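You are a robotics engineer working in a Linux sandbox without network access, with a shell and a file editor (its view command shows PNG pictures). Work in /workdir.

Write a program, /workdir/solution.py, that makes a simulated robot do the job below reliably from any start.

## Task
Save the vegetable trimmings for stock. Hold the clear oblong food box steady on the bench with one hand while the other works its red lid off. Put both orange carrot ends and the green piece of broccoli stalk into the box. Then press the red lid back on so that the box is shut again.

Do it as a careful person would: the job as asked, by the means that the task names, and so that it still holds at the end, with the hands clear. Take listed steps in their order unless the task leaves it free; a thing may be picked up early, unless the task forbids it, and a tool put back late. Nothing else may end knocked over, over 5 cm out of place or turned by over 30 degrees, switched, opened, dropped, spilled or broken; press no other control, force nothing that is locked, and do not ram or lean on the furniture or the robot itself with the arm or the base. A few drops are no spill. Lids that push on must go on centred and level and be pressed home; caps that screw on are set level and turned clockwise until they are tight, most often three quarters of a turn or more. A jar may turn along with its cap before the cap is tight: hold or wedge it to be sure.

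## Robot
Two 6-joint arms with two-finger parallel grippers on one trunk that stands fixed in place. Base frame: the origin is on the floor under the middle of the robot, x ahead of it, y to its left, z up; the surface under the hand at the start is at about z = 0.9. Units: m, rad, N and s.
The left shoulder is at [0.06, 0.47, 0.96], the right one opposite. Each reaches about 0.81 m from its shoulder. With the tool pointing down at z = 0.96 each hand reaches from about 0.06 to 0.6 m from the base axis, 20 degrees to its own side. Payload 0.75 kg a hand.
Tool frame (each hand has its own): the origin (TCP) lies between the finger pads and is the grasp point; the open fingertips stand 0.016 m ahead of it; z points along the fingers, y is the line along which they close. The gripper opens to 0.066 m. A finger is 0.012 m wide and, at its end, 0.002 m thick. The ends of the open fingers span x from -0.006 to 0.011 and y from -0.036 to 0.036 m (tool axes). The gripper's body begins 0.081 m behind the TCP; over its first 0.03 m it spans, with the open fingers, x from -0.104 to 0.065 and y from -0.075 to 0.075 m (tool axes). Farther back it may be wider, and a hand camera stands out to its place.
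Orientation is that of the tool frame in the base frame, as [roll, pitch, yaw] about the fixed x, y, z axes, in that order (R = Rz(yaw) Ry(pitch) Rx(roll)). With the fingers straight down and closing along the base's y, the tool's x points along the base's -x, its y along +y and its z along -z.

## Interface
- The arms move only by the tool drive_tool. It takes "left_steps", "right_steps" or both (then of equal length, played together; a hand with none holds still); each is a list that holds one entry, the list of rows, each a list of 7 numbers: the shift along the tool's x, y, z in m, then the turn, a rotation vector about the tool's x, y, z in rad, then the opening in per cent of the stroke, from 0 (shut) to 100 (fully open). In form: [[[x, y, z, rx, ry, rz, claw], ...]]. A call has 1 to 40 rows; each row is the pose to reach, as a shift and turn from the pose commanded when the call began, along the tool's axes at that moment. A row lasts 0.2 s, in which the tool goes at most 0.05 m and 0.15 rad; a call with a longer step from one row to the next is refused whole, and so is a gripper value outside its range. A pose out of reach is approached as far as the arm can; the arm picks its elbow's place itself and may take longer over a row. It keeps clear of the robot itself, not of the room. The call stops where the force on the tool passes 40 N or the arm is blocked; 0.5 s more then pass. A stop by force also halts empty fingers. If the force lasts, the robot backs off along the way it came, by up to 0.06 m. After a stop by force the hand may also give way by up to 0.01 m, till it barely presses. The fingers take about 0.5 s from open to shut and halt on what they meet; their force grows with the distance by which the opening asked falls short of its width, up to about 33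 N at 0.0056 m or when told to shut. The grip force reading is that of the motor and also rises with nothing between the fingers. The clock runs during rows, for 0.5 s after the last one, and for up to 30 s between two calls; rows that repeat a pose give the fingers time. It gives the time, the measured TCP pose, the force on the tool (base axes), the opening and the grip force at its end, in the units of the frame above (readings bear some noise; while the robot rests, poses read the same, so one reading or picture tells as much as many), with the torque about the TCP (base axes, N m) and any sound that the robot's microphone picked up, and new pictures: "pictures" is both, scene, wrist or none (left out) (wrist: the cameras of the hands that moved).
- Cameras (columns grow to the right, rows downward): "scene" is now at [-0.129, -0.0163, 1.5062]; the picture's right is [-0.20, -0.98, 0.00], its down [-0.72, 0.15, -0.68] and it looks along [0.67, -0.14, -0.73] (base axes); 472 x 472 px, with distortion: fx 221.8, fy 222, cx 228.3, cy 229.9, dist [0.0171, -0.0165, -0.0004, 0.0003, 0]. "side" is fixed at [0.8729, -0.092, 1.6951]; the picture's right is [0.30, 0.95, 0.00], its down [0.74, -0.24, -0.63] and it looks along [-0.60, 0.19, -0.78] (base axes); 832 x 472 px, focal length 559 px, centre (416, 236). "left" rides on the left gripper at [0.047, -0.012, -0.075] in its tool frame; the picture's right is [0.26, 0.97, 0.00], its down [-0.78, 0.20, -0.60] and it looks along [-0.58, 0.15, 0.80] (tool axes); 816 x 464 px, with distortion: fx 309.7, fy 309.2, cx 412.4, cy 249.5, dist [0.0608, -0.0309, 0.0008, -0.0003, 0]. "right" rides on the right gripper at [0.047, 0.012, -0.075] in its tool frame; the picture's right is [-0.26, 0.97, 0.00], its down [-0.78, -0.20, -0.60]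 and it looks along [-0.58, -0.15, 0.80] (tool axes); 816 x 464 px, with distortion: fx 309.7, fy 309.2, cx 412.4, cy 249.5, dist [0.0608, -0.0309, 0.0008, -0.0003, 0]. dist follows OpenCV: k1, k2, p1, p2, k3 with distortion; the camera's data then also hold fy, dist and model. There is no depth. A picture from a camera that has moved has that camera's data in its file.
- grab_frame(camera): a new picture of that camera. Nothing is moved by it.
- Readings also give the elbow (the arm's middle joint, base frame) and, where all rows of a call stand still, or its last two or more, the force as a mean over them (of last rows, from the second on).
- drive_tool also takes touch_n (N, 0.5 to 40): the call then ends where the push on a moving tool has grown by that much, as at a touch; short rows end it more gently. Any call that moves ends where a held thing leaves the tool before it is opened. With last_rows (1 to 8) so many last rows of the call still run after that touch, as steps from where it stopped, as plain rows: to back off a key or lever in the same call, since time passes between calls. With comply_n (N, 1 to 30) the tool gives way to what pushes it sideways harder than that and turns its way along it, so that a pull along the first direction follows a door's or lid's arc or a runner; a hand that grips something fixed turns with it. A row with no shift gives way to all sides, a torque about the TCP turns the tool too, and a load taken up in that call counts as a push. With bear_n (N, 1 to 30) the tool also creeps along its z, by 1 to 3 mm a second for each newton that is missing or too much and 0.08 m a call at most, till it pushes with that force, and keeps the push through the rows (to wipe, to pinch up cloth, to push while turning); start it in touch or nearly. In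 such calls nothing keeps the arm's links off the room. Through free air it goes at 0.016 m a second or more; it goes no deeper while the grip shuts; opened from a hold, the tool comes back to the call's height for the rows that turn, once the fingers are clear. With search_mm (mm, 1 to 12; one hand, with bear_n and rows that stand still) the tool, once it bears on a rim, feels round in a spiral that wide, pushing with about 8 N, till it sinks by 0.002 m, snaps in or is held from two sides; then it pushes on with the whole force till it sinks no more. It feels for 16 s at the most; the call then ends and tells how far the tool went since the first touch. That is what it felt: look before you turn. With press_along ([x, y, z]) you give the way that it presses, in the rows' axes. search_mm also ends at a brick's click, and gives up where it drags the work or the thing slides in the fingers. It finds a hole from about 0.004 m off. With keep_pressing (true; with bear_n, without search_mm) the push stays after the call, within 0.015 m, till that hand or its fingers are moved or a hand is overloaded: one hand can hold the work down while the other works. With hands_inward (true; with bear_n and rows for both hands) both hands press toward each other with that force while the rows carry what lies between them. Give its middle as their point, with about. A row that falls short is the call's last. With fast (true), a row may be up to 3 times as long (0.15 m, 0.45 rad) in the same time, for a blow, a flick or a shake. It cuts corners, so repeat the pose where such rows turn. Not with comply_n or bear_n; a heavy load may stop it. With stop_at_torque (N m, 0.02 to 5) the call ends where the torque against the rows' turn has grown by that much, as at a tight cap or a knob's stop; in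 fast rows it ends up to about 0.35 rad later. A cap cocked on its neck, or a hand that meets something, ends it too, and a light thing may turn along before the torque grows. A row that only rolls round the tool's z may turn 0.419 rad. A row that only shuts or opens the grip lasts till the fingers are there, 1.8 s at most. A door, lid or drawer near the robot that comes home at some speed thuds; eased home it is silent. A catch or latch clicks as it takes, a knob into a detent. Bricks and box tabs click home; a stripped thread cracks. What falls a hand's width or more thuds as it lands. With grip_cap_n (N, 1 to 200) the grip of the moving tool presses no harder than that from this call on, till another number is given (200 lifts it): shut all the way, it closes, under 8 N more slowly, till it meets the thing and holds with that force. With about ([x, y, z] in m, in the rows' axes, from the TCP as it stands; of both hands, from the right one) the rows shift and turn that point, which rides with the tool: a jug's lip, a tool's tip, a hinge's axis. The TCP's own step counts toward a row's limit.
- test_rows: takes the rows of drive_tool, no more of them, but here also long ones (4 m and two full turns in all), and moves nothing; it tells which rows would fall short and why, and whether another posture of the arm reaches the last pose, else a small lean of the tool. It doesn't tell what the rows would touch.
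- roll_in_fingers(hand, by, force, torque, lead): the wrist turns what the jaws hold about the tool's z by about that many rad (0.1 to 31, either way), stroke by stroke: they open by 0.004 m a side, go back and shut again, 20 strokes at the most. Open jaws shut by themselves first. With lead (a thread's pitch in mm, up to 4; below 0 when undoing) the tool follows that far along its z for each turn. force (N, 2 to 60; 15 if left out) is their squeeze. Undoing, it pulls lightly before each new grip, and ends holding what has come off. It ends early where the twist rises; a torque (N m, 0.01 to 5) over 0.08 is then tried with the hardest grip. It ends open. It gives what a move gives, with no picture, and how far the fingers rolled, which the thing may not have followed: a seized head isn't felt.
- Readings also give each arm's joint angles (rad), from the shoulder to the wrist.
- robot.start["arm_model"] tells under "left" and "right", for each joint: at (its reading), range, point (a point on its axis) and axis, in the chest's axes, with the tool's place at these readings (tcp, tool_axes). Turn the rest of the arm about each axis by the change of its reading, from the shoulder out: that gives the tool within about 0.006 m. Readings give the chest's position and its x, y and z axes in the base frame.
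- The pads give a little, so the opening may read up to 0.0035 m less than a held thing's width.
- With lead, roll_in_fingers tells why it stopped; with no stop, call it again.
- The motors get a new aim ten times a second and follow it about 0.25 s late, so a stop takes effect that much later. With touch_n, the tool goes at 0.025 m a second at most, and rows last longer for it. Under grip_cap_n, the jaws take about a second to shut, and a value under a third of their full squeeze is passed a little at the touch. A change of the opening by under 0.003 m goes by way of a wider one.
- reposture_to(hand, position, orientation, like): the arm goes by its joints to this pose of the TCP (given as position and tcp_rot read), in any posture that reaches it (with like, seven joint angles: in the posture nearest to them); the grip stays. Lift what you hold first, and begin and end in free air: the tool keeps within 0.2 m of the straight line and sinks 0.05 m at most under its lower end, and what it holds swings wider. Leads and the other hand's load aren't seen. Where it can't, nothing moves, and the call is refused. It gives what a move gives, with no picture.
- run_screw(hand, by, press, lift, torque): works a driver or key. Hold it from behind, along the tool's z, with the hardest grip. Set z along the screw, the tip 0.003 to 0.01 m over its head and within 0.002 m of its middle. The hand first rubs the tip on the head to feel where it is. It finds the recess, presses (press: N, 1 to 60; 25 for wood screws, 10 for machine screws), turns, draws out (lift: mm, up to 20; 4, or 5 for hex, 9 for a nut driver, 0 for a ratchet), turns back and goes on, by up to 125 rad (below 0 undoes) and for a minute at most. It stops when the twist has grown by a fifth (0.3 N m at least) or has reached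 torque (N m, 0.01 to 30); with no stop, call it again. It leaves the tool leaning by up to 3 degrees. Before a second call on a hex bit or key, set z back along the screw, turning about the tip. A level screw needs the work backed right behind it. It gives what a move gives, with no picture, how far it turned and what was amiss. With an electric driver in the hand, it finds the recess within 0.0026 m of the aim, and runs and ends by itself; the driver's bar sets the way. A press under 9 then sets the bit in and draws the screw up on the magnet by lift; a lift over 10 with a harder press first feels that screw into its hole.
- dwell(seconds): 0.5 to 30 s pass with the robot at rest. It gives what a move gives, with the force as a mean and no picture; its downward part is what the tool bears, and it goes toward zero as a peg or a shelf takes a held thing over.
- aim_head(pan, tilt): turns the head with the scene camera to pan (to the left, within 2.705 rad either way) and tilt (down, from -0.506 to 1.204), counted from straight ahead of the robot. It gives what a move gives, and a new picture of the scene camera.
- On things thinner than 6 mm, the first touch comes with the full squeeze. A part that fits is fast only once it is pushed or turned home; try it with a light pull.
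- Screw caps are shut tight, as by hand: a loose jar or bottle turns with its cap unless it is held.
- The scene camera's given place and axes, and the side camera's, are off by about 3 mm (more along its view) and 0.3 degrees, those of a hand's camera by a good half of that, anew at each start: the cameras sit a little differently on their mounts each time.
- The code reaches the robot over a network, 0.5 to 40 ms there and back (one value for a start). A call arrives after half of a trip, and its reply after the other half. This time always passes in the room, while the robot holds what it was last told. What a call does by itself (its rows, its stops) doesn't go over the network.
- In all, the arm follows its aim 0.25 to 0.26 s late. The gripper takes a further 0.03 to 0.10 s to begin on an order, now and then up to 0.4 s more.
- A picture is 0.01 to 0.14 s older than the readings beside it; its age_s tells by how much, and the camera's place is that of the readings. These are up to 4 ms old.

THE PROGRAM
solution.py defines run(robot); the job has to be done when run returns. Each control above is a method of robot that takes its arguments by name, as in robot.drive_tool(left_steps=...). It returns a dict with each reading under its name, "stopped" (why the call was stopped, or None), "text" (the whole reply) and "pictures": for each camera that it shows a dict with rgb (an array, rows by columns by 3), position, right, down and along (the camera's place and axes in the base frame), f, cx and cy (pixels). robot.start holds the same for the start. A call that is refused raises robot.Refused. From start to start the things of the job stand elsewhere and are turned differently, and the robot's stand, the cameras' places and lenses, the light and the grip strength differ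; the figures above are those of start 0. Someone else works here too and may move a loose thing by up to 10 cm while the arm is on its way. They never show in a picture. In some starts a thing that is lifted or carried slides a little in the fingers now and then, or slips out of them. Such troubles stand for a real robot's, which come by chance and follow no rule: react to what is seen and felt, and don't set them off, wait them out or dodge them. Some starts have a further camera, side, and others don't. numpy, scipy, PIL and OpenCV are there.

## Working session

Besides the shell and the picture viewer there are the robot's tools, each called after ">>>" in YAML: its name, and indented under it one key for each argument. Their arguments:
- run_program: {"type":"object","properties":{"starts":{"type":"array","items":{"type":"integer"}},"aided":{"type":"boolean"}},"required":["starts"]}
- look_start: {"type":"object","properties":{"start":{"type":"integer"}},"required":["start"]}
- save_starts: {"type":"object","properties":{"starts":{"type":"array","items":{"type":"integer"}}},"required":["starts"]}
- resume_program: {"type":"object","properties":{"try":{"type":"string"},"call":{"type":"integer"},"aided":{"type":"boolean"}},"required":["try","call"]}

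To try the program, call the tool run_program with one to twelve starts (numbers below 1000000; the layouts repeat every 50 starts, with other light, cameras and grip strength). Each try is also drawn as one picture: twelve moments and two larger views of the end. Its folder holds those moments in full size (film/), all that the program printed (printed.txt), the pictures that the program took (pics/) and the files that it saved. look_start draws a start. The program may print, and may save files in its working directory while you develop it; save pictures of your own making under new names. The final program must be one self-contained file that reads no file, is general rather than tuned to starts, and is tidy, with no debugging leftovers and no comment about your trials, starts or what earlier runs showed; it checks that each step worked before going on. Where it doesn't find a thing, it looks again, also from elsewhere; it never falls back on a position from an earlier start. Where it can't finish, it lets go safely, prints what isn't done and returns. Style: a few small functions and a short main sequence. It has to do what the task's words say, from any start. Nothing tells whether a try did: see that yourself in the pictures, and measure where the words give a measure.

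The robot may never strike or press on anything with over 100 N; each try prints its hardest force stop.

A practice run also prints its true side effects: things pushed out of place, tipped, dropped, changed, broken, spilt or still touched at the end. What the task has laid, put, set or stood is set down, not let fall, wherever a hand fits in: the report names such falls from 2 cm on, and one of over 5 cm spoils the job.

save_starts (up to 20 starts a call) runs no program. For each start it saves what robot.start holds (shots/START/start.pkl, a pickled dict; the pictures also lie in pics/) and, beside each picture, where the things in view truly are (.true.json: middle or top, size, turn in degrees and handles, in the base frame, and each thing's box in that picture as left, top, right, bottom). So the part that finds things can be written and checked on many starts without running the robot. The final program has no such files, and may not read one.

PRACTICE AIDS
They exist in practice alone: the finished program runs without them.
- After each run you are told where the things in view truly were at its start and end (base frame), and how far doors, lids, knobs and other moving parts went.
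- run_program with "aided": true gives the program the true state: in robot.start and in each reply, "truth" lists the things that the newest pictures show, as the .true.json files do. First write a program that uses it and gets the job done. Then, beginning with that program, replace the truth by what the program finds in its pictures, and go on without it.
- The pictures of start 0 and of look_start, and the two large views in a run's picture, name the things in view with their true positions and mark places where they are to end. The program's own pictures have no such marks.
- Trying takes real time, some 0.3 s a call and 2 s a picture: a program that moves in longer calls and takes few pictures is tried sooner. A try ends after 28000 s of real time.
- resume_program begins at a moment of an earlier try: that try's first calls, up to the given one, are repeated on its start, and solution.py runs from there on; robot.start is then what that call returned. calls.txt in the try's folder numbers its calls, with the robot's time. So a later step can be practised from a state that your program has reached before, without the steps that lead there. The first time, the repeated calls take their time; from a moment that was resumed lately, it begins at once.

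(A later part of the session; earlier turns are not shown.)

```bash
cd /workdir; cat src/a_geometry.py src/b_shapes.py src/c_pictures.py
```

```text
"""Opens the food box, puts the vegetable trimmings in and presses the lid back on.

Units are m, rad and N, or degrees where a name says so. A hand's pose is that of the point
between its fingertips. The box's frame has its origin on the bench under its middle, the lid's
in the middle of its top; x runs along them to the robot's right, y away from the robot.
"""
import re
from collections import namedtuple
from copy import copy
from itertools import product

import cv2
import numpy as np
from scipy.optimize import least_squares
from scipy.spatial.transform import Rotation

UP = np.array([0.0, 0.0, 1.0])
BENCH = 0.9
RIM = 0.061                  # heights over the bench: the open box's rim,
LID_SHUT = 0.068             # the lid's top on the box,
LID_LYING = 0.027            # and the lid's top on the bench
CARRY = BENCH + 0.105        # fingertips this high take a load over the box
STROKE = 0.066
TIP = np.array([0.0032, 0.0, 0.0166])    # the fingertips, seen from the TCP


class Trouble(Exception):
    """A step has not worked; it can be begun again."""


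def check(condition, trouble):
    if not condition:
        raise Trouble(trouble)


def first(choices, trouble):
    for choice in choices:
        return choice
    raise Trouble(trouble)


def best_first(rated):
    return [choice for _, choice in sorted(rated, key=lambda pair: -pair[0])]


# ---------------------------------------------------------------------------------- geometry

def turn(vector):
    return cv2.Rodrigues(np.asarray(vector, float))[0]


def turn_deg(x=0, y=0, z=0):
    return Rotation.from_euler("xyz", [x, y, z], degrees=True).as_matrix()


def aim(heading_deg, slope_deg, roll_deg=0):
    """Orientation of fingers that point along a heading and down; unrolled, the camera is below."""
    return turn_deg(y=90 + slope_deg, z=heading_deg) @ turn_deg(z=roll_deg)


class Pose:
    """A position p and an orientation R; @ applies it to another pose or to points."""

    def __init__(self, p=(0, 0, 0), R=np.eye(3)):
        self.p, self.R = np.array(p, float), R

    def __matmul__(self, other):
        if isinstance(other, Pose):
            return Pose(self @ other.p, self.R @ other.R)
        return np.asarray(other, float) @ self.R.T + self.p

    def inverse(self):
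        return Pose(-self.p @ self.R, self.R.T)

    def moved(self, shift=(0, 0, 0), by=(0, 0, 0), about=None):
        """Shifted, and turned by a rotation vector about a point, in the base's axes."""
        about, R = self.p if about is None else about, turn(by)
        return Pose(about + shift + R @ (self.p - about), R @ self.R)

    def backed(self, distance):
        return self @ Pose(-distance * UP)

    def at_height(self, z):
        return Pose([*self.p[:2], z], self.R)

    def way_to(self, other):
        return np.r_[other.p - self.p, Rotation.from_matrix(other.R @ self.R.T).as_rotvec()]

    def stages_to(self, other, count):
        """So many evenly spaced poses, of which the last is the other one."""
        way = self.way_to(other)
        return [self.moved(*np.split(way * (index + 1) / count, 2)) for index in range(count)]

    def distance(self, other):
        """Measured along the bench."""
        return np.linalg.norm(other.p[:2] - self.p[:2])

    @property
    def yaw_deg(self):
        return np.degrees(np.arctan2(self.R[1, 0], self.R[0, 0]))


def on_bench(x, y, yaw_deg=0):
    return Pose([x, y, BENCH], turn_deg(z=yaw_deg))


def oblong(a, b, radius, z=0.0, count=120):
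    """Evenly spaced points round a rounded rectangle of half sides a and b, and their normals."""
    angle = np.radians(np.r_[np.add.outer([0, 90, 180, 270], np.linspace(0, 90, 31)).ravel(), 360])
    sx, sy = np.repeat([(1, 1), (-1, 1), (-1, -1), (1, -1), (1, 1)], [31, 31, 31, 31, 1], axis=0).T
    x, y = sx * (a - radius) + radius * np.cos(angle), sy * (b - radius) + radius * np.sin(angle)
    run = np.r_[0, np.cumsum(np.hypot(np.diff(x), np.diff(y)))]
    x, y, angle = (np.interp((np.arange(count) + 0.5) / count * run[-1], run, v) for v in (x, y, angle))
    return np.column_stack([x, y, 0 * x + z]), np.column_stack([np.cos(angle), np.sin(angle), 0 * x])


def solid(*rings):
    return np.vstack([oblong(*ring, count=36)[0] for ring in rings])


# ------------------------------------------------------------------------------------ shapes

Colour = namedtuple("Colour", "hues_deg saturation chroma")     # the least saturation; chroma at its most vivid
Kind = namedtuple("Kind", "name colour half_sides radius points")
Thing = namedtuple("Thing", "kind pose")

CARROT = Kind("carrot end", Colour((12, 42), 0.25, 70), (.016, .016), .016,
              solid((.016, .016, .016, 0), (.015, .015, .015, .0115), (.006, .006, .006, .017)))
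STALK = Kind("broccoli stalk", Colour((58, 110), 0.2, 33), (.0225, .011), .003,
             solid((.0197, .0082, .002, 0), (.0225, .011, .004, .003), (.0225, .011, .004, .015),
                   (.0197, .0082, .002, .018)))
LID = Kind("lid", Colour((-25, 11), 0.33, 50), (.085, .0493), .031,
           solid((.083, .047, .029, 0), (.085, .0493, .031, -.002), (.085, .0493, .031, -.017),
                 (.085, .025, .001, -LID_LYING)))
BOX = Kind("box", None, (.085, .0493), .02, solid((.071, .036, .018, 0), (.085, .0493, .031, LID_SHUT)))
TRIMMINGS = {CARROT.name: 2, STALK.name: 1}
BOX_RINGS = (.081, .045, .027, RIM), (.0755, .0395, .0215, RIM), (.069, .033, .017, .002)


def outside_by(local, half_sides, radius):
    """How far points lie outside a rounded rectangle, seen from above; below zero inside it."""
    over = np.abs(local[..., :2]) - half_sides + radius
    return np.linalg.norm(np.maximum(over, 0), axis=-1) + np.minimum(over.max(-1), 0) - radius


def gap(things, points):
    """The least distance of the points from the upright prisms round the things."""
    gaps = [1.0]
    for kind, pose in things:
        local = pose.inverse() @ points
        over = local[..., 2] - kind.points[:, 2].max()
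        gaps.append(np.maximum(outside_by(local, kind.half_sides, kind.radius), over).min())
    return min(gaps)


def wall_room(box, points):
    """How far the points that are lower than the box's rim stay from its sloping walls."""
    local = box.inverse() @ points
    local = local[local[:, 2] < RIM + 0.004]
    return (0.1 * local[:, 2] - outside_by(local, BOX_RINGS[2][:2], BOX_RINGS[2][2])).min()


def finger_corners(side, opening, depths):
    """A finger's four long edges at these depths behind its tip, in the hand's frame."""
    d = np.asarray(depths)[:, None]
    y = side * (opening / 2 + 0.0002)
    return [[x, y + side * out, 0] + d * [flare, side * spread, -1]
            for (x, flare), (out, spread) in product(((.0049, .205), (-.0048, -.361)), ((.003, .415), (0, .099)))]


def hand_points(opening):
    """Points on the fingers, on the front of the gripper's body and on its cameras."""
    depths = np.linspace(0, 0.08, 17)
    fingers = [edge for side in (1, -1) for edge in finger_corners(side, opening, depths)]
    rail = list(product((-.035, .03), np.linspace(-.075, .075, 9), [-.097]))
    cameras = list(product(np.linspace(-.107, .062, 10), (-.03, -.01, .01, .03), (-.097, -.12)))
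    return np.vstack(fingers + [rail, cameras])


def edge_arrays(edges):
    return np.array(edges, float).transpose(1, 0, 2)


def finger_edges(eye):
    """Like every edge model: points, tangents and outward ways of the outline seen from eye."""
    edges = []
    for side in (1, -1):
        near, _, _, far = finger_corners(side, STROKE, np.linspace(0.002, 0.03, 15))
        edges += [(p, near[1] - near[0], [1, 0, 0]) for p in near]
        edges += [(p, far[1] - far[0], [0, -side, 0]) for p in far]
        edges += [([x, side * 0.0332, 0], [1, 0, 0], [0, -side, 0]) for x in np.linspace(-.0032, .0033, 8)]
    return edge_arrays(edges)


def box_edges(eye):
    rings = [oblong(*ring, count=70) for ring in BOX_RINGS]
    return edge_arrays([(p, np.cross(UP, n), n) for points, normals in rings for p, n in zip(points, normals)])


def tab_edges(eye, end):
    outer, inner, half = end * 0.0847, end * 0.0835, 0.0252
    x = outer if eye[2] > -0.026 else inner
    edges = [([x, y, -LID_LYING], [0, 1, 0], -UP) for y in np.linspace(-0.9, 0.9, 14) * half]
    return edges + [([inner if y * eye[1] > half else outer, y * half, z - LID_LYING], UP, [0, y, 0])
                    for y in (1, -1) for z in (.0015, .003, .0045, .006)]


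def lid_edges(eye):
    skirt, bevel_down, bevel_in = 0.017, 0.0018, 0.0024
    ring, normals = oblong(*LID.half_sides, LID.radius)
    tangents, facing = np.cross(UP, normals), ((eye - ring) * normals).sum(1)
    side_seen, top_seen = facing > 0, eye[2] > 0
    bevel_seen = facing * bevel_down + (eye[2] + bevel_down) * bevel_in > 0
    hem, edges = side_seen & (eye[2] > -skirt), []
    if abs(eye[0]) > 0.088:
        end = np.sign(eye[0])
        hem &= (end * ring[:, 0] < 0.07) | (np.abs(ring[:, 1]) > 0.029)
        edges += tab_edges(eye, end)
    for i in np.flatnonzero(side_seen != np.roll(side_seen, 1)):
        p = ring[i] + (ring[i - 1] - ring[i]) * facing[i] / (facing[i] - facing[i - 1])
        edges += [(p - UP * share * skirt, UP, normals[i]) for share in (.25, .45, .65, .85)]
    for points, seen in ((ring - UP * bevel_down, side_seen != bevel_seen),
                         (ring - normals * bevel_in, bevel_seen != top_seen)):
        edges += zip(points[seen], tangents[seen], normals[seen] + UP)
    return edge_arrays(edges + [(p - UP * skirt, t, -UP) for p, t in zip(ring[hem], tangents[hem])])


# ---------------------------------------------------------------------------------- pictures

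class View:
    """A picture, with its colour cast taken out, and the camera that took it."""

    def __init__(self, picture):
        rgb = picture["rgb"].astype(np.float32)
        low, high = rgb.min(-1), rgb.max(-1)
        grey = np.median(rgb[(low > 0.7 * high) & (low > 40) & (high < 235)], axis=0)
        self.rgb = rgb * (grey.mean() / grey).astype(np.float32)
        axes = np.column_stack([picture["right"], picture["down"], picture["along"]])
        self.pose = Pose(picture["position"], Rotation.from_matrix(axes).as_matrix())
        self.focal = np.array([picture["f"], picture.get("fy", picture["f"])])
        self.centre = np.array([picture["cx"], picture["cy"]])
        self.distortion = np.array(picture.get("dist", np.zeros(5)), float)
        self.hidden = np.zeros(rgb.shape[:2], np.uint8)
        hue, self.saturation, self.value = cv2.split(cv2.cvtColor(self.rgb, cv2.COLOR_RGB2HSV))
        self.hue = (hue + 60) % 360 - 60

    def project(self, points):
        local = self.pose.inverse() @ points
        x, y = np.moveaxis(local[..., :2] / np.maximum(local[..., 2:], 1e-3), -1, 0)
        k1, k2, p1, p2, k3 = self.distortion
        r2 = np.minimum(x * x + y * y, 3.0)
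        k = 1 + r2 * (k1 + r2 * (k2 + r2 * k3))
        bent = [x * k + 2 * p1 * x * y + p2 * (r2 + 2 * x * x), y * k + 2 * p2 * x * y + p1 * (r2 + 2 * y * y)]
        return np.stack(bent, -1) * self.focal + self.centre

    def on_plane(self, pixel, z):
        """The point at height z that a pixel shows; None if it looks too flat for that."""
        lens = np.vstack([np.column_stack([np.diag(self.focal), self.centre]), UP])
        ray = self.pose.R @ [*cv2.undistortPoints(np.array([[pixel]], float), lens, self.distortion).ravel(), 1]
        return self.pose.p + ray * (z - self.pose.p[2]) / ray[2] if ray[2] < -0.2 else None

    def hide(self, points):
        hull = cv2.convexHull(np.clip(self.project(points), -9999, 9999).round().astype(np.int32))
        cv2.fillConvexPoly(self.hidden, hull, 1)
        cv2.polylines(self.hidden, [hull], True, 1, 9)

    def shows(self, pixels, unless=None):
        blocked = self.hidden if unless is None else self.hidden | unless
        u, v = np.moveaxis(np.clip(np.round(pixels), -1, 9999).astype(int), -1, 0)
        height, width = blocked.shape
        return (u > 3) & (u < width - 4) & (v > 3) & (v < height - 4) & (blocked[v % height, u % width] == 0)

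    def sample(self, pixels):
        return cv2.remap(self.rgb, pixels.astype(np.float32), None, cv2.INTER_LINEAR, borderMode=cv2.BORDER_REPLICATE)

    def patches(self, colour):
        """The outlines of the patches of a colour."""
        (low, high), saturation, chroma = colour
        mask = (self.hue > low) & (self.hue < high) & (self.saturation > saturation) & (self.value > 25)
        mask = cv2.morphologyEx(mask.astype(np.uint8), cv2.MORPH_OPEN, np.ones((2, 2), np.uint8))
        labels = cv2.connectedComponents(mask)[1]
        vivid = np.isin(labels, labels[(mask > 0) & (self.saturation * self.value > chroma)])
        outlines = cv2.findContours(vivid.astype(np.uint8), cv2.RETR_EXTERNAL, cv2.CHAIN_APPROX_NONE)[0]
        return [outline[:, 0] - 0.5 for outline in outlines if len(outline) > 8]


def plan_grid(middle, span, cell):
    """Points of a level square about middle; columns run along the base's x, rows along its y."""
    x, y = np.meshgrid(*[np.arange(-span, span + cell / 2, cell)] * 2)
    return middle + np.stack([x, y, 0 * x], -1)


def redness(rgb):
    """High for red, low for grey and also for brown or orange."""
    r, g, b = np.moveaxis(rgb, -1, 0)
    return (r - g - np.abs(g - b)) / (r + g + b + 25)


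def leaves_red(inner, outer):
    a, b = redness(inner), redness(outer)
    return (a - b) * (a > 0.1) * (b < 0.6 * a) / 0.06


def leaves_dark(inner, outer):
    a, b = np.sqrt(inner.max(-1)), np.sqrt(outer.max(-1))
    return (b - a) * (a < 9.5) / 1.5


def changes_shade(inner, outer):
    return np.minimum(np.abs((inner - outer).mean(-1)) / 3, 6)


def find_steps(view, pixels, normals, reach, contrast):
    """How far along each normal the clearest step in colour lies, and whether there is one."""
    along, half = np.arange(-reach - 3, reach + 3.01, 0.5), 5
    middles, rows = along[half:-half], np.arange(len(pixels))
    lines = view.sample(pixels[:, None] + normals[:, None] * along[:, None])
    steps = contrast(lines[:, :-2 * half], lines[:, 2 * half:])
    best = np.argmax(steps * np.exp(-0.3 * (middles / reach) ** 2), axis=1)
    window = lines[rows[:, None], best[:, None] + np.arange(2 * half + 1)]
    window = window - window[:, -2:].mean(1, keepdims=True)
    inner = window[:, :2].mean(1, keepdims=True)
    share = np.clip((window * inner).sum(-1) / ((inner ** 2).sum(-1) + 1e-6), 0, 1)
    return middles[best] + (share.sum(1) - half - 0.5) / 2, steps[rows, best] > 1


Fit = namedtuple("Fit", "hits share pose")


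def fit_edges(view, model, contrast, guess, spread, reaches, about=None, nudge=(0, 0, 0)):
    """Moves guess, which may be off by spread (m, rad), till the model's edges lie on the picture's."""
    x, prior = np.r_[nudge, 0, 0, 0.0], np.array(spread) ** -2.0

    def placed(x):
        return guess.moved(x[:3], x[3:], about)

    for reach in reaches:
        pose = placed(x)
        points, tangents, outward = model(pose.inverse() @ view.pose.p)
        pixels = view.project(pose @ points)
        along, out = (view.project(pose @ (points + 1e-4 * way)) - pixels for way in (tangents, outward))
        normals = along[:, ::-1] * [1, -1] / (np.linalg.norm(along, axis=1, keepdims=True) + 1e-12)
        normals *= np.sign((normals * out).sum(1, keepdims=True))
        offsets, found = find_steps(view, pixels, normals, reach, contrast)
        targets = pixels + normals * offsets[:, None]
        found &= view.shows(targets)
        if found.sum() < 10:
            return Fit(0, 0, guess)

        def misses(x):
            return ((view.project(placed(x) @ points) - targets) * normals).sum(1)[found]

        for scale in np.maximum(reach / np.array([4, 6, 8, 10]), 0.6):
            miss = misses(x)
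            slopes = np.column_stack([(misses(x + step) - miss) / 1e-5 for step in np.eye(6) * 1e-5])
            weighted = slopes.T * 0.25 / (1 + (miss / scale) ** 2)
            x = x - np.linalg.solve(weighted @ slopes + np.diag(prior), weighted @ miss + prior * x)
    hits = (np.abs(miss) < 1.2).sum()
    return Fit(hits, hits / max(view.shows(pixels).sum(), hits, 1), placed(x))


def fit_outline(view, kind, outline, guess, spread, slack):
    """Fits a shape to the free sides of a patch of colour; None unless they match."""
    ways = oblong(1, 1, 1, count=24)[1][:, :2]
    extent = outline @ ways.T
    covers = (view.value < 55) | (view.saturation > 0.4)
    free = view.shows(outline[extent.argmax(0)] + 3 * ways, unless=covers)
    if free.sum() < 10:
        return None

    def misses(x):
        pixels = view.project(guess.moved(x[:3] * spread[:3], x[3:] * spread[3:]) @ kind.points)
        return np.r_[((pixels @ ways.T).max(0) - extent.max(0) - 0.4)[free], x]

    result = least_squares(misses, np.zeros(6), loss="soft_l1", max_nfev=30)
    miss, size = np.sqrt(np.mean(result.fun[:-6] ** 2)), np.ptp(extent, axis=0).mean()
    pose = guess.moved(result.x[:3] * spread[:3], result.x[3:] * spread[3:])
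    return Fit(-result.cost, free.mean(), pose) if miss < 0.6 + slack * size else None


def hull_area(pixels):
    return cv2.contourArea(cv2.convexHull(pixels.astype(np.float32)))


def halves(outline):
    centred = outline - outline.mean(0)
    side = centred @ np.linalg.svd(centred, full_matrices=False)[2][0] > 0
    return outline[side], outline[~side]


def find_things(view, kind, z, height_spread=0.001, tilt_spread=0.001, slack=0.035):
    """All things of a kind in a picture; z is the height at which their frames are expected."""
    spread = np.array([0.2, 0.2, height_spread, tilt_spread, tilt_spread, 3])
    yaws, leans = (-90,) if kind is CARROT else (-90, -30, -150), (0, -35, 35) if tilt_spread > 0.2 else (0,)
    outlines, things = view.patches(kind.colour), []
    while outlines:
        outline = outlines.pop()
        middle = view.on_plane(outline.mean(0), z)
        if middle is None:
            continue
        guesses = [Pose(middle, turn_deg(x=lean, z=yaw)) for lean, yaw in product(leans, yaws)]
        size = hull_area(outline) / hull_area(view.project(guesses[0] @ kind.points))
        if kind is CARROT and 1.6 < size < 2.8:     # two that touch
            outlines += halves(outline)
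        elif 0.2 < size < 2:
            fits = [fit for fit in (fit_outline(view, kind, outline, guess, spread, slack) for guess in guesses) if fit]
            if fits:
                pose = max(fits, key=lambda fit: fit.hits).pose
                swing = -pose.yaw_deg if kind is CARROT else 180 * (pose.yaw_deg > 0)
                things.append(Thing(kind, pose @ Pose(R=turn_deg(z=swing))))
    return things


def nearest(things, pose, within):
    thing = min(things, key=lambda thing: thing.pose.distance(pose), default=None)
    return thing if thing and thing.pose.distance(pose) < within else None


def fit_lid(view, guess, about, tilt_spread):
    """The lid's exact pose, if it is in the picture; about is the point where guess is best."""
    spread, reaches = [0.005] * 3 + [tilt_spread] * 2 + [0.05], (16, 10, 6, 4, 3, 3)
    starts = [(guess, nudge * 0.005) for nudge in np.vstack([np.zeros(3), np.eye(3), -np.eye(3)])]
    starts += [(thing.pose, np.zeros(3)) for thing in find_things(view, LID, guess.p[2], 0.02, tilt_spread)]
    fit = max((fit_edges(view, lid_edges, leaves_red, start, spread, reaches, about, nudge)
               for start, nudge in starts), key=lambda fit: fit.hits)
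    return fit.pose if fit.hits > 30 and fit.share > 0.55 else None


def search_rim(view, near):
    """The place within a hand's length of near where edges run most like the box's rim."""
    cell, grid = 0.0015, plan_grid(near.p + RIM * UP, 0.21, 0.0015)
    pixels = view.project(grid)
    shade = cv2.GaussianBlur(view.sample(pixels).mean(-1), (0, 0), 0.8)
    slope = cv2.Sobel(shade, cv2.CV_32F, 1, 0) + 1j * cv2.Sobel(shade, cv2.CV_32F, 0, 1)
    usable = cv2.erode(view.shows(pixels).astype(np.uint8), np.ones((3, 3), np.uint8))
    grain = usable * slope ** 2 / (np.abs(slope) ** 2 + 15 ** 2)     # an edge's direction, without its sign
    points, normals = (np.vstack(part) for part in zip(*[oblong(*ring) for ring in BOX_RINGS[:2]]))
    best = (-np.inf, near)
    for yaw in range(-180, 0, 3):
        R, stencil = turn_deg(z=yaw), np.zeros((121, 121), complex)
        u, v = (60 + points @ R.T / cell)[:, :2].round().astype(int).T
        stencil[v, u] = (normals @ R.T @ [1, 1j, 0]) ** 2
        score = sum(cv2.filter2D(part(grain).astype(np.float32), -1, part(stencil), borderType=cv2.BORDER_CONSTANT)
                    for part in (np.real, np.imag))
        _, top, _, (u, v) = cv2.minMaxLoc(cv2.GaussianBlur(score, (0, 0), 0.8))
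        if top > best[0]:
            best = top, on_bench(*grid[v, u, :2], yaw)
    return best[1]


def fit_box(view, near):
    """The open box's pose, from the faint edges of its flange and floor; None if they are not seen."""
    view = copy(view)
    view.hidden = view.hidden | cv2.dilate((view.saturation > 0.27).astype(np.uint8), np.ones((7, 7), np.uint8))
    guess = search_rim(view, near)
    sight = (view.pose.p - guess.p) / np.linalg.norm(view.pose.p - guess.p)
    fit = max((fit_edges(view, box_edges, changes_shade, guess, [0.004] * 3 + [0.01, 0.01, 0.03], (4, 3, 2, 2),
                         guess.p + RIM * UP, sight * nudge) for nudge in (0, 0.004, -0.004)), key=lambda fit: fit.hits)
    return fit.pose if fit.hits > 60 and fit.share > 0.45 else None


def bench_room(view, box):
    """A function that tells how far points stay from anything that is not bare bench, beside or behind the box."""
    cell, grid = 0.005, plan_grid(box.p, 0.5, 0.005)
    pixels = view.project(grid)
    plan = cv2.medianBlur(view.sample(pixels), 5)
    rough = cv2.morphologyEx(plan, cv2.MORPH_GRADIENT, np.ones((3, 3))).max(-1)
    plain = (rough < 0.16 * plan.max(-1)) & view.shows(pixels) & (grid[..., 0] > box.p[0] - 0.075)
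    areas = cv2.connectedComponents(plain.astype(np.uint8), connectivity=4)[1]
    close = plain & (np.linalg.norm(grid - box.p, axis=-1) < 0.18)
    bare = areas == np.bincount(areas[close]).argmax()
    room = cv2.distanceTransform(bare.astype(np.uint8), cv2.DIST_L2, 5) * cell

    def room_at(points):
        u, v = np.clip(np.round((points - grid[0, 0])[..., :2] / cell), 0, 200).astype(int).T
        return room[v, u].T

    return room_at
```

```bash
cd /workdir; cat src/d_arms.py src/e_looking.py
```

```text
# -------------------------------------------------------------------------------------- arms

JOINTS = [0, 1, 3, 4, 5, 6]                                      # the readings of the six joints that move
ERROR_SPREAD = np.r_[np.radians([1.5, 1.5, 1.5, 4, 3, 3]), 0.008, 0.008, 0.005]     # joints, then shoulder
ELBOW, WRIST = 2, 4


def dead_band(reach):
    """How far short friction stops each joint; the shoulder's friction grows with its load."""
    return np.array([3.2, max(41 * reach, 12), 8, 2.2, 4.3, 2.4]) * 1e-3


def orientation(axes):
    return Rotation.from_matrix(np.transpose(axes)).as_matrix()


class Chain:
    """An arm's kinematics, from the joints to the fingertips."""

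    def __init__(self, start, name):
        model = {key: np.array(value) for key, value in start["arm_model"][name].items()}
        chest = Pose(start["chest position"], orientation(start["chest axes"]))
        self.zero, self.points = model["at"][JOINTS], chest @ model["point"][JOINTS]
        axes = model["axis"][JOINTS] @ chest.R.T
        self.axes = axes / np.linalg.norm(axes, axis=1, keepdims=True)
        self.tips = chest @ Pose(model["tcp"], orientation(model["tool_axes"])) @ Pose(TIP)
        self.low, self.high = model["range"][JOINTS].T + [[0.08], [-0.08]]
        self.low[[ELBOW, WRIST]] = 0.9, 0.13      # a straight elbow reads false forces, a straight wrist jerks

    def forward(self, q):
        link, axes, points = Pose(), [], []
        for axis, point, angle in zip(self.axes, self.points, q - self.zero):
            axes.append(link.R @ axis)
            points.append(link @ point)
            link = link @ Pose().moved(by=axis * angle, about=point)
        tips = link @ self.tips
        return tips, np.vstack([np.cross(axes, tips.p - points).T, np.transpose(axes)])

    def solve(self, pose, q):
        """Joint angles near q that give the pose, or None."""
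        for _ in range(40):
            tips, jacobian = self.forward(q)
            miss = tips.way_to(pose)
            if np.abs(miss).max() < 2e-5:
                return q
            step = np.linalg.solve(jacobian.T @ jacobian + 1e-6 * np.eye(6), jacobian.T @ miss)
            q = q + step * min(1, 0.4 / np.abs(step).max())
        return None

    def posture(self, pose):
        """Joint angles that give the pose with the elbow up and the wrist bent down, or None."""
        shoulder, elbow, wrist = self.points[[1, ELBOW, WRIST]]
        stretch = np.linalg.norm(pose @ (self.tips.inverse() @ wrist) - shoulder)
        if stretch > np.linalg.norm(elbow - shoulder) + np.linalg.norm(wrist - elbow) - 0.002:
            return None
        heading = np.arctan2(*(pose.p - shoulder)[1::-1])
        q = self.solve(pose, np.array([heading, 0, 1.5, 0, 1.2, 0]))
        if q is not None and q[WRIST] < 0:
            q = self.solve(pose, q * [1, 1, 1, 1, -1, 1] + [0, 0, 0, np.pi, 0, np.pi])
        return None if q is None else (q + np.pi) % (2 * np.pi) - np.pi


class Hand:
    """One arm. Its poses are true ones: errors holds what its readings have been found to be off by."""

    def __init__(self, rig, name):
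        self.rig, self.name, self.chain = rig, name, Chain(rig.robot.start, name)
        self.shoulder = Pose(self.chain.points[0])
        self.errors, self.refuge = np.zeros(9), None      # refuge: where its load can be let go
        self.mount, self.mount_share = None, 0
        self.opening, self.sag, self.command = STROKE, np.zeros(6), self.read_pose()
        self.read_joints()

    def reading(self, key):
        return self.rig.reply[f"{self.name}_{key}"]

    def read_pose(self):
        R = Rotation.from_euler("xyz", self.reading("tcp_rot")).as_matrix()
        return Pose(self.reading("position"), R) @ Pose(TIP)

    def read_joints(self):
        rounded = np.array(self.reading("joint angles"))[JOINTS]
        exact = self.chain.solve(self.read_pose(), rounded)
        self.q = rounded if exact is None else exact

    def pose_at(self, q, errors=None):
        errors = self.errors if errors is None else errors
        return self.chain.forward(q + errors[:6])[0].moved(errors[6:])

    @property
    def pose(self):
        return self.pose_at(self.q)

    @property
    def width(self):
        return self.reading("grip_width")

    def posture(self, pose):
        """The readings of the joints at a pose, or None."""
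        q = self.chain.posture(pose.moved(-self.errors[6:]))
        return None if q is None else q - self.errors[:6]

    def ease(self, *poses):
        """The least room that a joint has left at these poses; below zero if one is out of reach."""
        postures = [self.posture(pose) for pose in poses]
        return min(-1 if q is None else np.minimum(q - self.chain.low, self.chain.high - q).min() for q in postures)

    def leaning(self, pose):
        """The pose with the hand leant toward the shoulder, or away, as far as it takes to reach it."""
        axis = np.cross(pose.p - self.shoulder.p, UP)
        for angle in np.radians(sorted(range(-21, 50, 3), key=abs)):
            leant = pose.moved(by=axis / np.linalg.norm(axis) * angle)
            if self.ease(leant) > 0:
                return leant
        raise Trouble(f"the {self.name} hand cannot reach its place")

    def drive(self, poses, **options):
        """Commands these poses one after the other, in as many rows as they take."""
        steps = []
        for before, after in zip([self.command] + poses, poses):
            way = before.way_to(after)
            count = 1 + int(max(np.linalg.norm(way[:3]) / 0.042, np.linalg.norm(way[3:]) / 0.13))
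            steps += before.stages_to(after, count)
        for index in range(0, len(steps), 40):
            part, tcp, claw = steps[index:index + 40], self.command @ Pose(-TIP), 100 * self.opening / STROKE
            rows = [[*Pose().way_to(tcp.inverse() @ step @ Pose(-TIP)).tolist(), claw] for step in part]
            stopped = self.rig.call("drive_tool", **{f"{self.name}_steps": [rows]}, **options)["stopped"]
            self.command = self.read_pose() if stopped else part[-1]
            self.read_joints()
            check(not stopped, f"a move was {stopped}")

    def path_to(self, goal, step):
        """Joint angles along the straight line to goal; a wide turn goes the way of the joints."""
        start, end = self.pose, self.posture(goal)
        check(self.ease(goal) > -0.06, f"the {self.name} hand cannot reach its place")
        swing, path = end - self.q, []
        count = 1 + int(max(np.linalg.norm(goal.p - start.p) / step, np.abs(swing).max() / 0.11))
        for index, pose in enumerate(start.stages_to(goal, count), 1):
            q = self.q + swing * index / count + self.errors[:6]
            if np.abs(swing).max() > 1:
                pose = Pose(pose.p, self.chain.forward(q)[0].R)
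            exact = self.chain.solve(pose.moved(-self.errors[6:]), q)
            path.append((q if exact is None else exact) - self.errors[:6])
        return path

    def go(self, goal, step=0.03, touching=False):
        """Goes to goal, aiming past it by each joint's sag and dead band."""
        start, path, band = self.q, self.path_to(goal, step), dead_band(self.shoulder.distance(goal))
        aimed, signs, commands = self.chain.solve(self.command, start), np.zeros(6), []
        lead = self.sag if aimed is None else aimed - start
        for before, q in zip([start] + path, path):
            turning = np.abs(q - before) > 0.0015 / len(path)
            signs = np.where(turning, np.sign(q - before), signs)
            lead = np.where(turning, self.sag + signs * band, lead)
            commands.append(self.chain.forward(q + lead)[0])
        self.drive(commands)
        if not touching:
            lag = path[-1] + lead - self.q
            self.sag = np.where(np.abs(self.q - start) > 0.004, lag - signs * band,
                                np.clip(self.sag, lag - band, lag + band))

    def feel_down(self, goal):
        """Goes down in short stages, and back up if something that was not seen holds the hand up."""
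        start, sag = self.pose, self.sag
        for stage in start.stages_to(goal, 1 + int(abs(goal.p[2] - start.p[2]) / 0.013)):
            self.go(stage, step=0.008)
            if self.pose.p[2] > stage.p[2] + 0.008:
                self.sag = sag
                self.go(start, step=0.008, touching=True)
                raise Trouble(f"something is in the way of the {self.name} hand")

    def shove(self, up):
        """Pulls up or presses down harder. The elbow gives way to that, so the command also moves out or in."""
        outward = (self.command.p - self.shoulder.p) * [1, 1, 0] / self.shoulder.distance(self.command)
        self.drive([self.command.moved(up * (UP + 0.4 * outward))])

    def jaws(self, opening, force=200, rows=3):
        self.opening = float(min(opening, STROKE))
        self.drive([self.command] * rows, grip_cap_n=force)

    def look(self):
        """A new view from the hand. The open fingertips in it tell how the camera truly sits."""
        view, pose = self.rig.view(self.name), self.pose
        if self.mount is None:
            self.mount = self.read_pose().inverse() @ view.pose
        view.pose = pose @ self.mount
        if self.mount_share < 0.97 and self.width > STROKE - 0.001:
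            spread = [0.002] * 3 + [0.004] * 3
            fit = fit_edges(view, finger_edges, leaves_dark, pose, spread, (20, 12, 6, 3), view.pose.p)
            if fit.share > max(self.mount_share, 0.6):
                self.mount, self.mount_share = fit.pose.inverse() @ view.pose, fit.share
                view.pose = pose @ self.mount
        for side in (1, -1):
            view.hide(pose @ np.vstack(finger_corners(side, self.width, (0, 0.03, 0.06, 0.08))))
        return view

    def learn_errors(self, sightings, lid):
        """Fits the errors to sightings (joint angles, pose from the camera) of the lid; gives the worst miss."""
        def misses(errors):
            ways = [lid.way_to(self.pose_at(q, errors) @ self.mount @ seen) for q, seen in sightings]
            return np.r_[np.ravel(ways / np.repeat([0.0012, 0.02], 3)), errors / ERROR_SPREAD]

        result = least_squares(misses, self.errors, x_scale=ERROR_SPREAD, loss="soft_l1", f_scale=2)
        self.errors = result.x
        return np.abs(result.fun[:-9]).max()

    def rise(self):
        if self.pose.p[2] < CARRY - 0.005:
            self.go(self.leaning(self.pose.at_height(CARRY)), step=0.015)

    def travel(self, goal):
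        """Goes up, across and down, so that the fingers and their load pass over everything."""
        self.rise()
        if goal.p[2] < CARRY:
            self.go(self.leaning(goal.at_height(CARRY)))
        self.go(self.leaning(goal))

    def release(self):
        """Opens a little and draws the fingers back."""
        self.jaws(self.width + 0.009)
        self.refuge = None
        if self.pose.p[2] < CARRY - 0.005:
            self.go(self.leaning(self.pose.backed(0.05)), step=0.008, touching=True)

    def rest(self):
        """Goes where it hides nothing from the head's camera."""
        home = Pose(self.shoulder.p * [0, 1, 0] + [0.28, 0, BENCH + 0.24], aim(0, 90))
        self.rise()
        self.opening = STROKE
        if np.abs(self.pose.way_to(home)).max() > 0.1:
            self.go(home, step=0.04)


class Rig:
    """The robot, and what is known of the job."""

    def __init__(self, robot):
        self.robot, self.reply = robot, robot.start
        self.left, self.right = Hand(self, "left"), Hand(self, "right")
        self.lid, self.box, self.shut = None, None, True
        self.home = None     # where the box stood at first
        self.stowed = 0      # trimmings in the box, where one may hide another

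    def call(self, tool, **arguments):
        reply = getattr(self.robot, tool)(**arguments)
        self.reply = {**self.reply, **reply}
        for sound in re.findall(r"\b(pop|snap)\b", reply["text"]):
            self.shut = sound == "snap"
        return reply

    def view(self, camera):
        return View(self.call("grab_frame", camera=camera)["pictures"][camera])

    def overview(self):
        self.right.rest()
        self.left.rest()
        return self.view("scene")


# ----------------------------------------------------------------------------------- looking

HEAD_TURNS = ((-0.2, 0.9), (0.3, 0.9), (-0.7, 0.9), (-0.2, 0.6))
LID_LOOKOUTS = {     # in the lid's frame
    "right": [Pose([0, -0.03, 0.12], aim(90, 85)), Pose([0, -0.05, 0.07], aim(90, 65)),
              Pose([0.1, 0, 0.06], aim(180, 60)), Pose([-0.03, 0, 0.1], aim(180, 90, 180)),
              Pose([-0.06, 0, 0.06], aim(180, 65, 180))],
    "left": [Pose([-0.16, 0, 0.09], aim(0, 58)), Pose([-0.14, -0.04, 0.07], aim(25, 52)),
             Pose([-0.14, 0.03, 0.06], aim(-20, 48))]}
BOX_LOOKOUT = Pose([0, -0.018, 0.115], aim(90, 88))
SEARCH_SHIFTS = ((0, 0, 0), (-0.05, -0.03, 0.05), (0.06, 0.05, 0.03), (-0.03, 0.13, 0.05), (0.06, -0.08, 0.03))


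def spot_lid(rig, height=LID_SHUT, height_spread=0.001, tilt_spread=0.001):
    """Finds the lid roughly with the head's camera."""
    last, within = (Pose(), 0.7) if rig.lid is None else (rig.lid, 0.3)
    for turned in (None, *HEAD_TURNS):
        if turned:
            rig.call("aim_head", pan=turned[0], tilt=turned[1])
        lid = nearest(find_things(rig.overview(), LID, BENCH + height, height_spread, tilt_spread), last, within)
        if lid:
            rig.lid = lid.pose
            return lid.pose
    raise Trouble("the lid is not to be seen")


def see_lid(hand, guess, tilt_spread=0.01):
    lid = fit_lid(hand.look(), guess, hand.pose.p, tilt_spread)
    check(lid, "the lid is not where it should be")
    hand.rig.lid = lid
    return lid


def find_lid(rig):
    """The exact pose of the lid, wherever it lies or leans."""
    guess = spot_lid(rig, (LID_SHUT + LID_LYING) / 2, 0.02, 0.3)
    for shift in SEARCH_SHIFTS:
        rig.right.travel((on_bench(*guess.p[:2], -90) @ Pose([0, 0, 0.15], aim(90, 88))).moved(shift))
        lid = fit_lid(rig.right.look(), guess, guess.p, 0.3)
        if lid:
            rig.lid = lid
            return lid
    raise Trouble("the lid is not to be seen from close by")


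def find_box(rig):
    """Each hand looks at the lid from several sides, and learns from it where it truly is."""
    lid = spot_lid(rig)
    rig.box = on_bench(*lid.p[:2], lid.yaw_deg)
    rig.home = rig.home or rig.box
    for hand in (rig.right, rig.left):
        sightings, miss = [], 0
        for lookout in LID_LOOKOUTS[hand.name]:
            hand.travel(lid @ lookout)
            view = hand.look()
            seen = fit_lid(view, lid, hand.pose.p, 0.06)
            if seen:
                sightings.append((hand.q, view.pose.inverse() @ seen))
                miss = hand.learn_errors(sightings, lid)
        check(len(sightings) >= len(LID_LOOKOUTS[hand.name]) - 1 and miss < 3, "the views of the lid do not agree")
        hand.rest()
    check(spot_lid(rig).distance(lid) < 0.005, "the box has been moved")


def see_box(rig):
    """Finds the box from above, open or shut, and gives the view."""
    hand = rig.right
    hand.rise()
    if not hand.refuge:
        hand.opening = STROKE
    for shift in SEARCH_SHIFTS:
        box = rig.box
        for _ in range(3):     # a new place counts once it has been seen again from right above
            hand.travel((box @ BOX_LOOKOUT).moved(shift))
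            view = hand.look()
            seen = fit_lid(view, box.moved(LID_SHUT * UP), None, 0.01) if rig.shut else fit_box(view, box)
            if not seen or seen.distance(rig.box) > 0.14:
                break
            last, box, shift = box, on_bench(*seen.p[:2], seen.yaw_deg), (0, 0, 0)
            if box.distance(last) < 0.012:
                rig.box = box
                return view
    raise Trouble("the box is not to be seen")


def slide_box(rig, place):
    """Takes the box by its front rim and slides it along the bench; gives a new view of it."""
    hand = rig.right
    pinch = Pose([0.03, -0.043, RIM + (0.002 if rig.shut else -0.009)], aim(180, 65, 180))
    hand.rise()
    hand.opening = 0.03
    hand.travel((rig.box @ pinch).backed(0.03))
    hand.go(hand.leaning(rig.box @ pinch), step=0.005, touching=True)
    hand.jaws(0, force=10, rows=7)
    check(0.002 < hand.width < 0.015, "the fingers have missed the box's rim")
    hand.go(place @ rig.box.inverse() @ hand.pose, step=0.005, touching=True)
    rig.box = place
    hand.release()
    view = see_box(rig)
    check(rig.box.distance(place) < 0.012, "the box has not followed")
    return view


def see_box_at_home(rig):
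    """Finds the box, and slides it back if it has strayed."""
    rig.left.rest()
    view = see_box(rig)
    return slide_box(rig, rig.home) if rig.box.distance(rig.home) > 0.036 else view


def trimmings_in(view, box):
    found = find_things(view, CARROT, BENCH) + find_things(view, STALK, BENCH)
    return best_first((-thing.pose.distance(box), thing) for thing in found if thing.pose.distance(box) < 0.42)


def add_missing(known, found):
    """Adds to known those of found that are new, up to the number that there is of each kind."""
    for thing in found:
        alike = [other for other in known if other.kind is thing.kind]
        if len(alike) < TRIMMINGS[thing.kind.name] and not nearest(alike, thing.pose, 0.025):
            known.append(thing)


Stock = namedtuple("Stock", "inside outside room_at")


def take_stock(rig):
    """Where all the trimmings are, and where the bench is free."""
    from_above = trimmings_in(see_box_at_home(rig), rig.box)
    overview = rig.overview()

    def in_box(thing):
        return not rig.shut and outside_by(rig.box.inverse() @ thing.pose.p, BOX.half_sides, BOX.radius) < -0.015

    known = []
    add_missing(known, filter(in_box, from_above))
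    add_missing(known, trimmings_in(overview, rig.box) + from_above)
    for shift in SEARCH_SHIFTS[1:]:
        if len(known) < sum(TRIMMINGS.values()):
            rig.right.travel((rig.box @ BOX_LOOKOUT).moved(shift))
            add_missing(known, trimmings_in(rig.right.look(), rig.box))
    inside, outside = list(filter(in_box, known)), [thing for thing in known if not in_box(thing)]
    check(len(outside) + max(len(inside), rig.stowed) >= sum(TRIMMINGS.values()), "a trimming is not to be seen")
    rig.stowed = sum(TRIMMINGS.values()) - len(outside)
    return Stock(inside, outside, bench_room(overview, rig.home))
```

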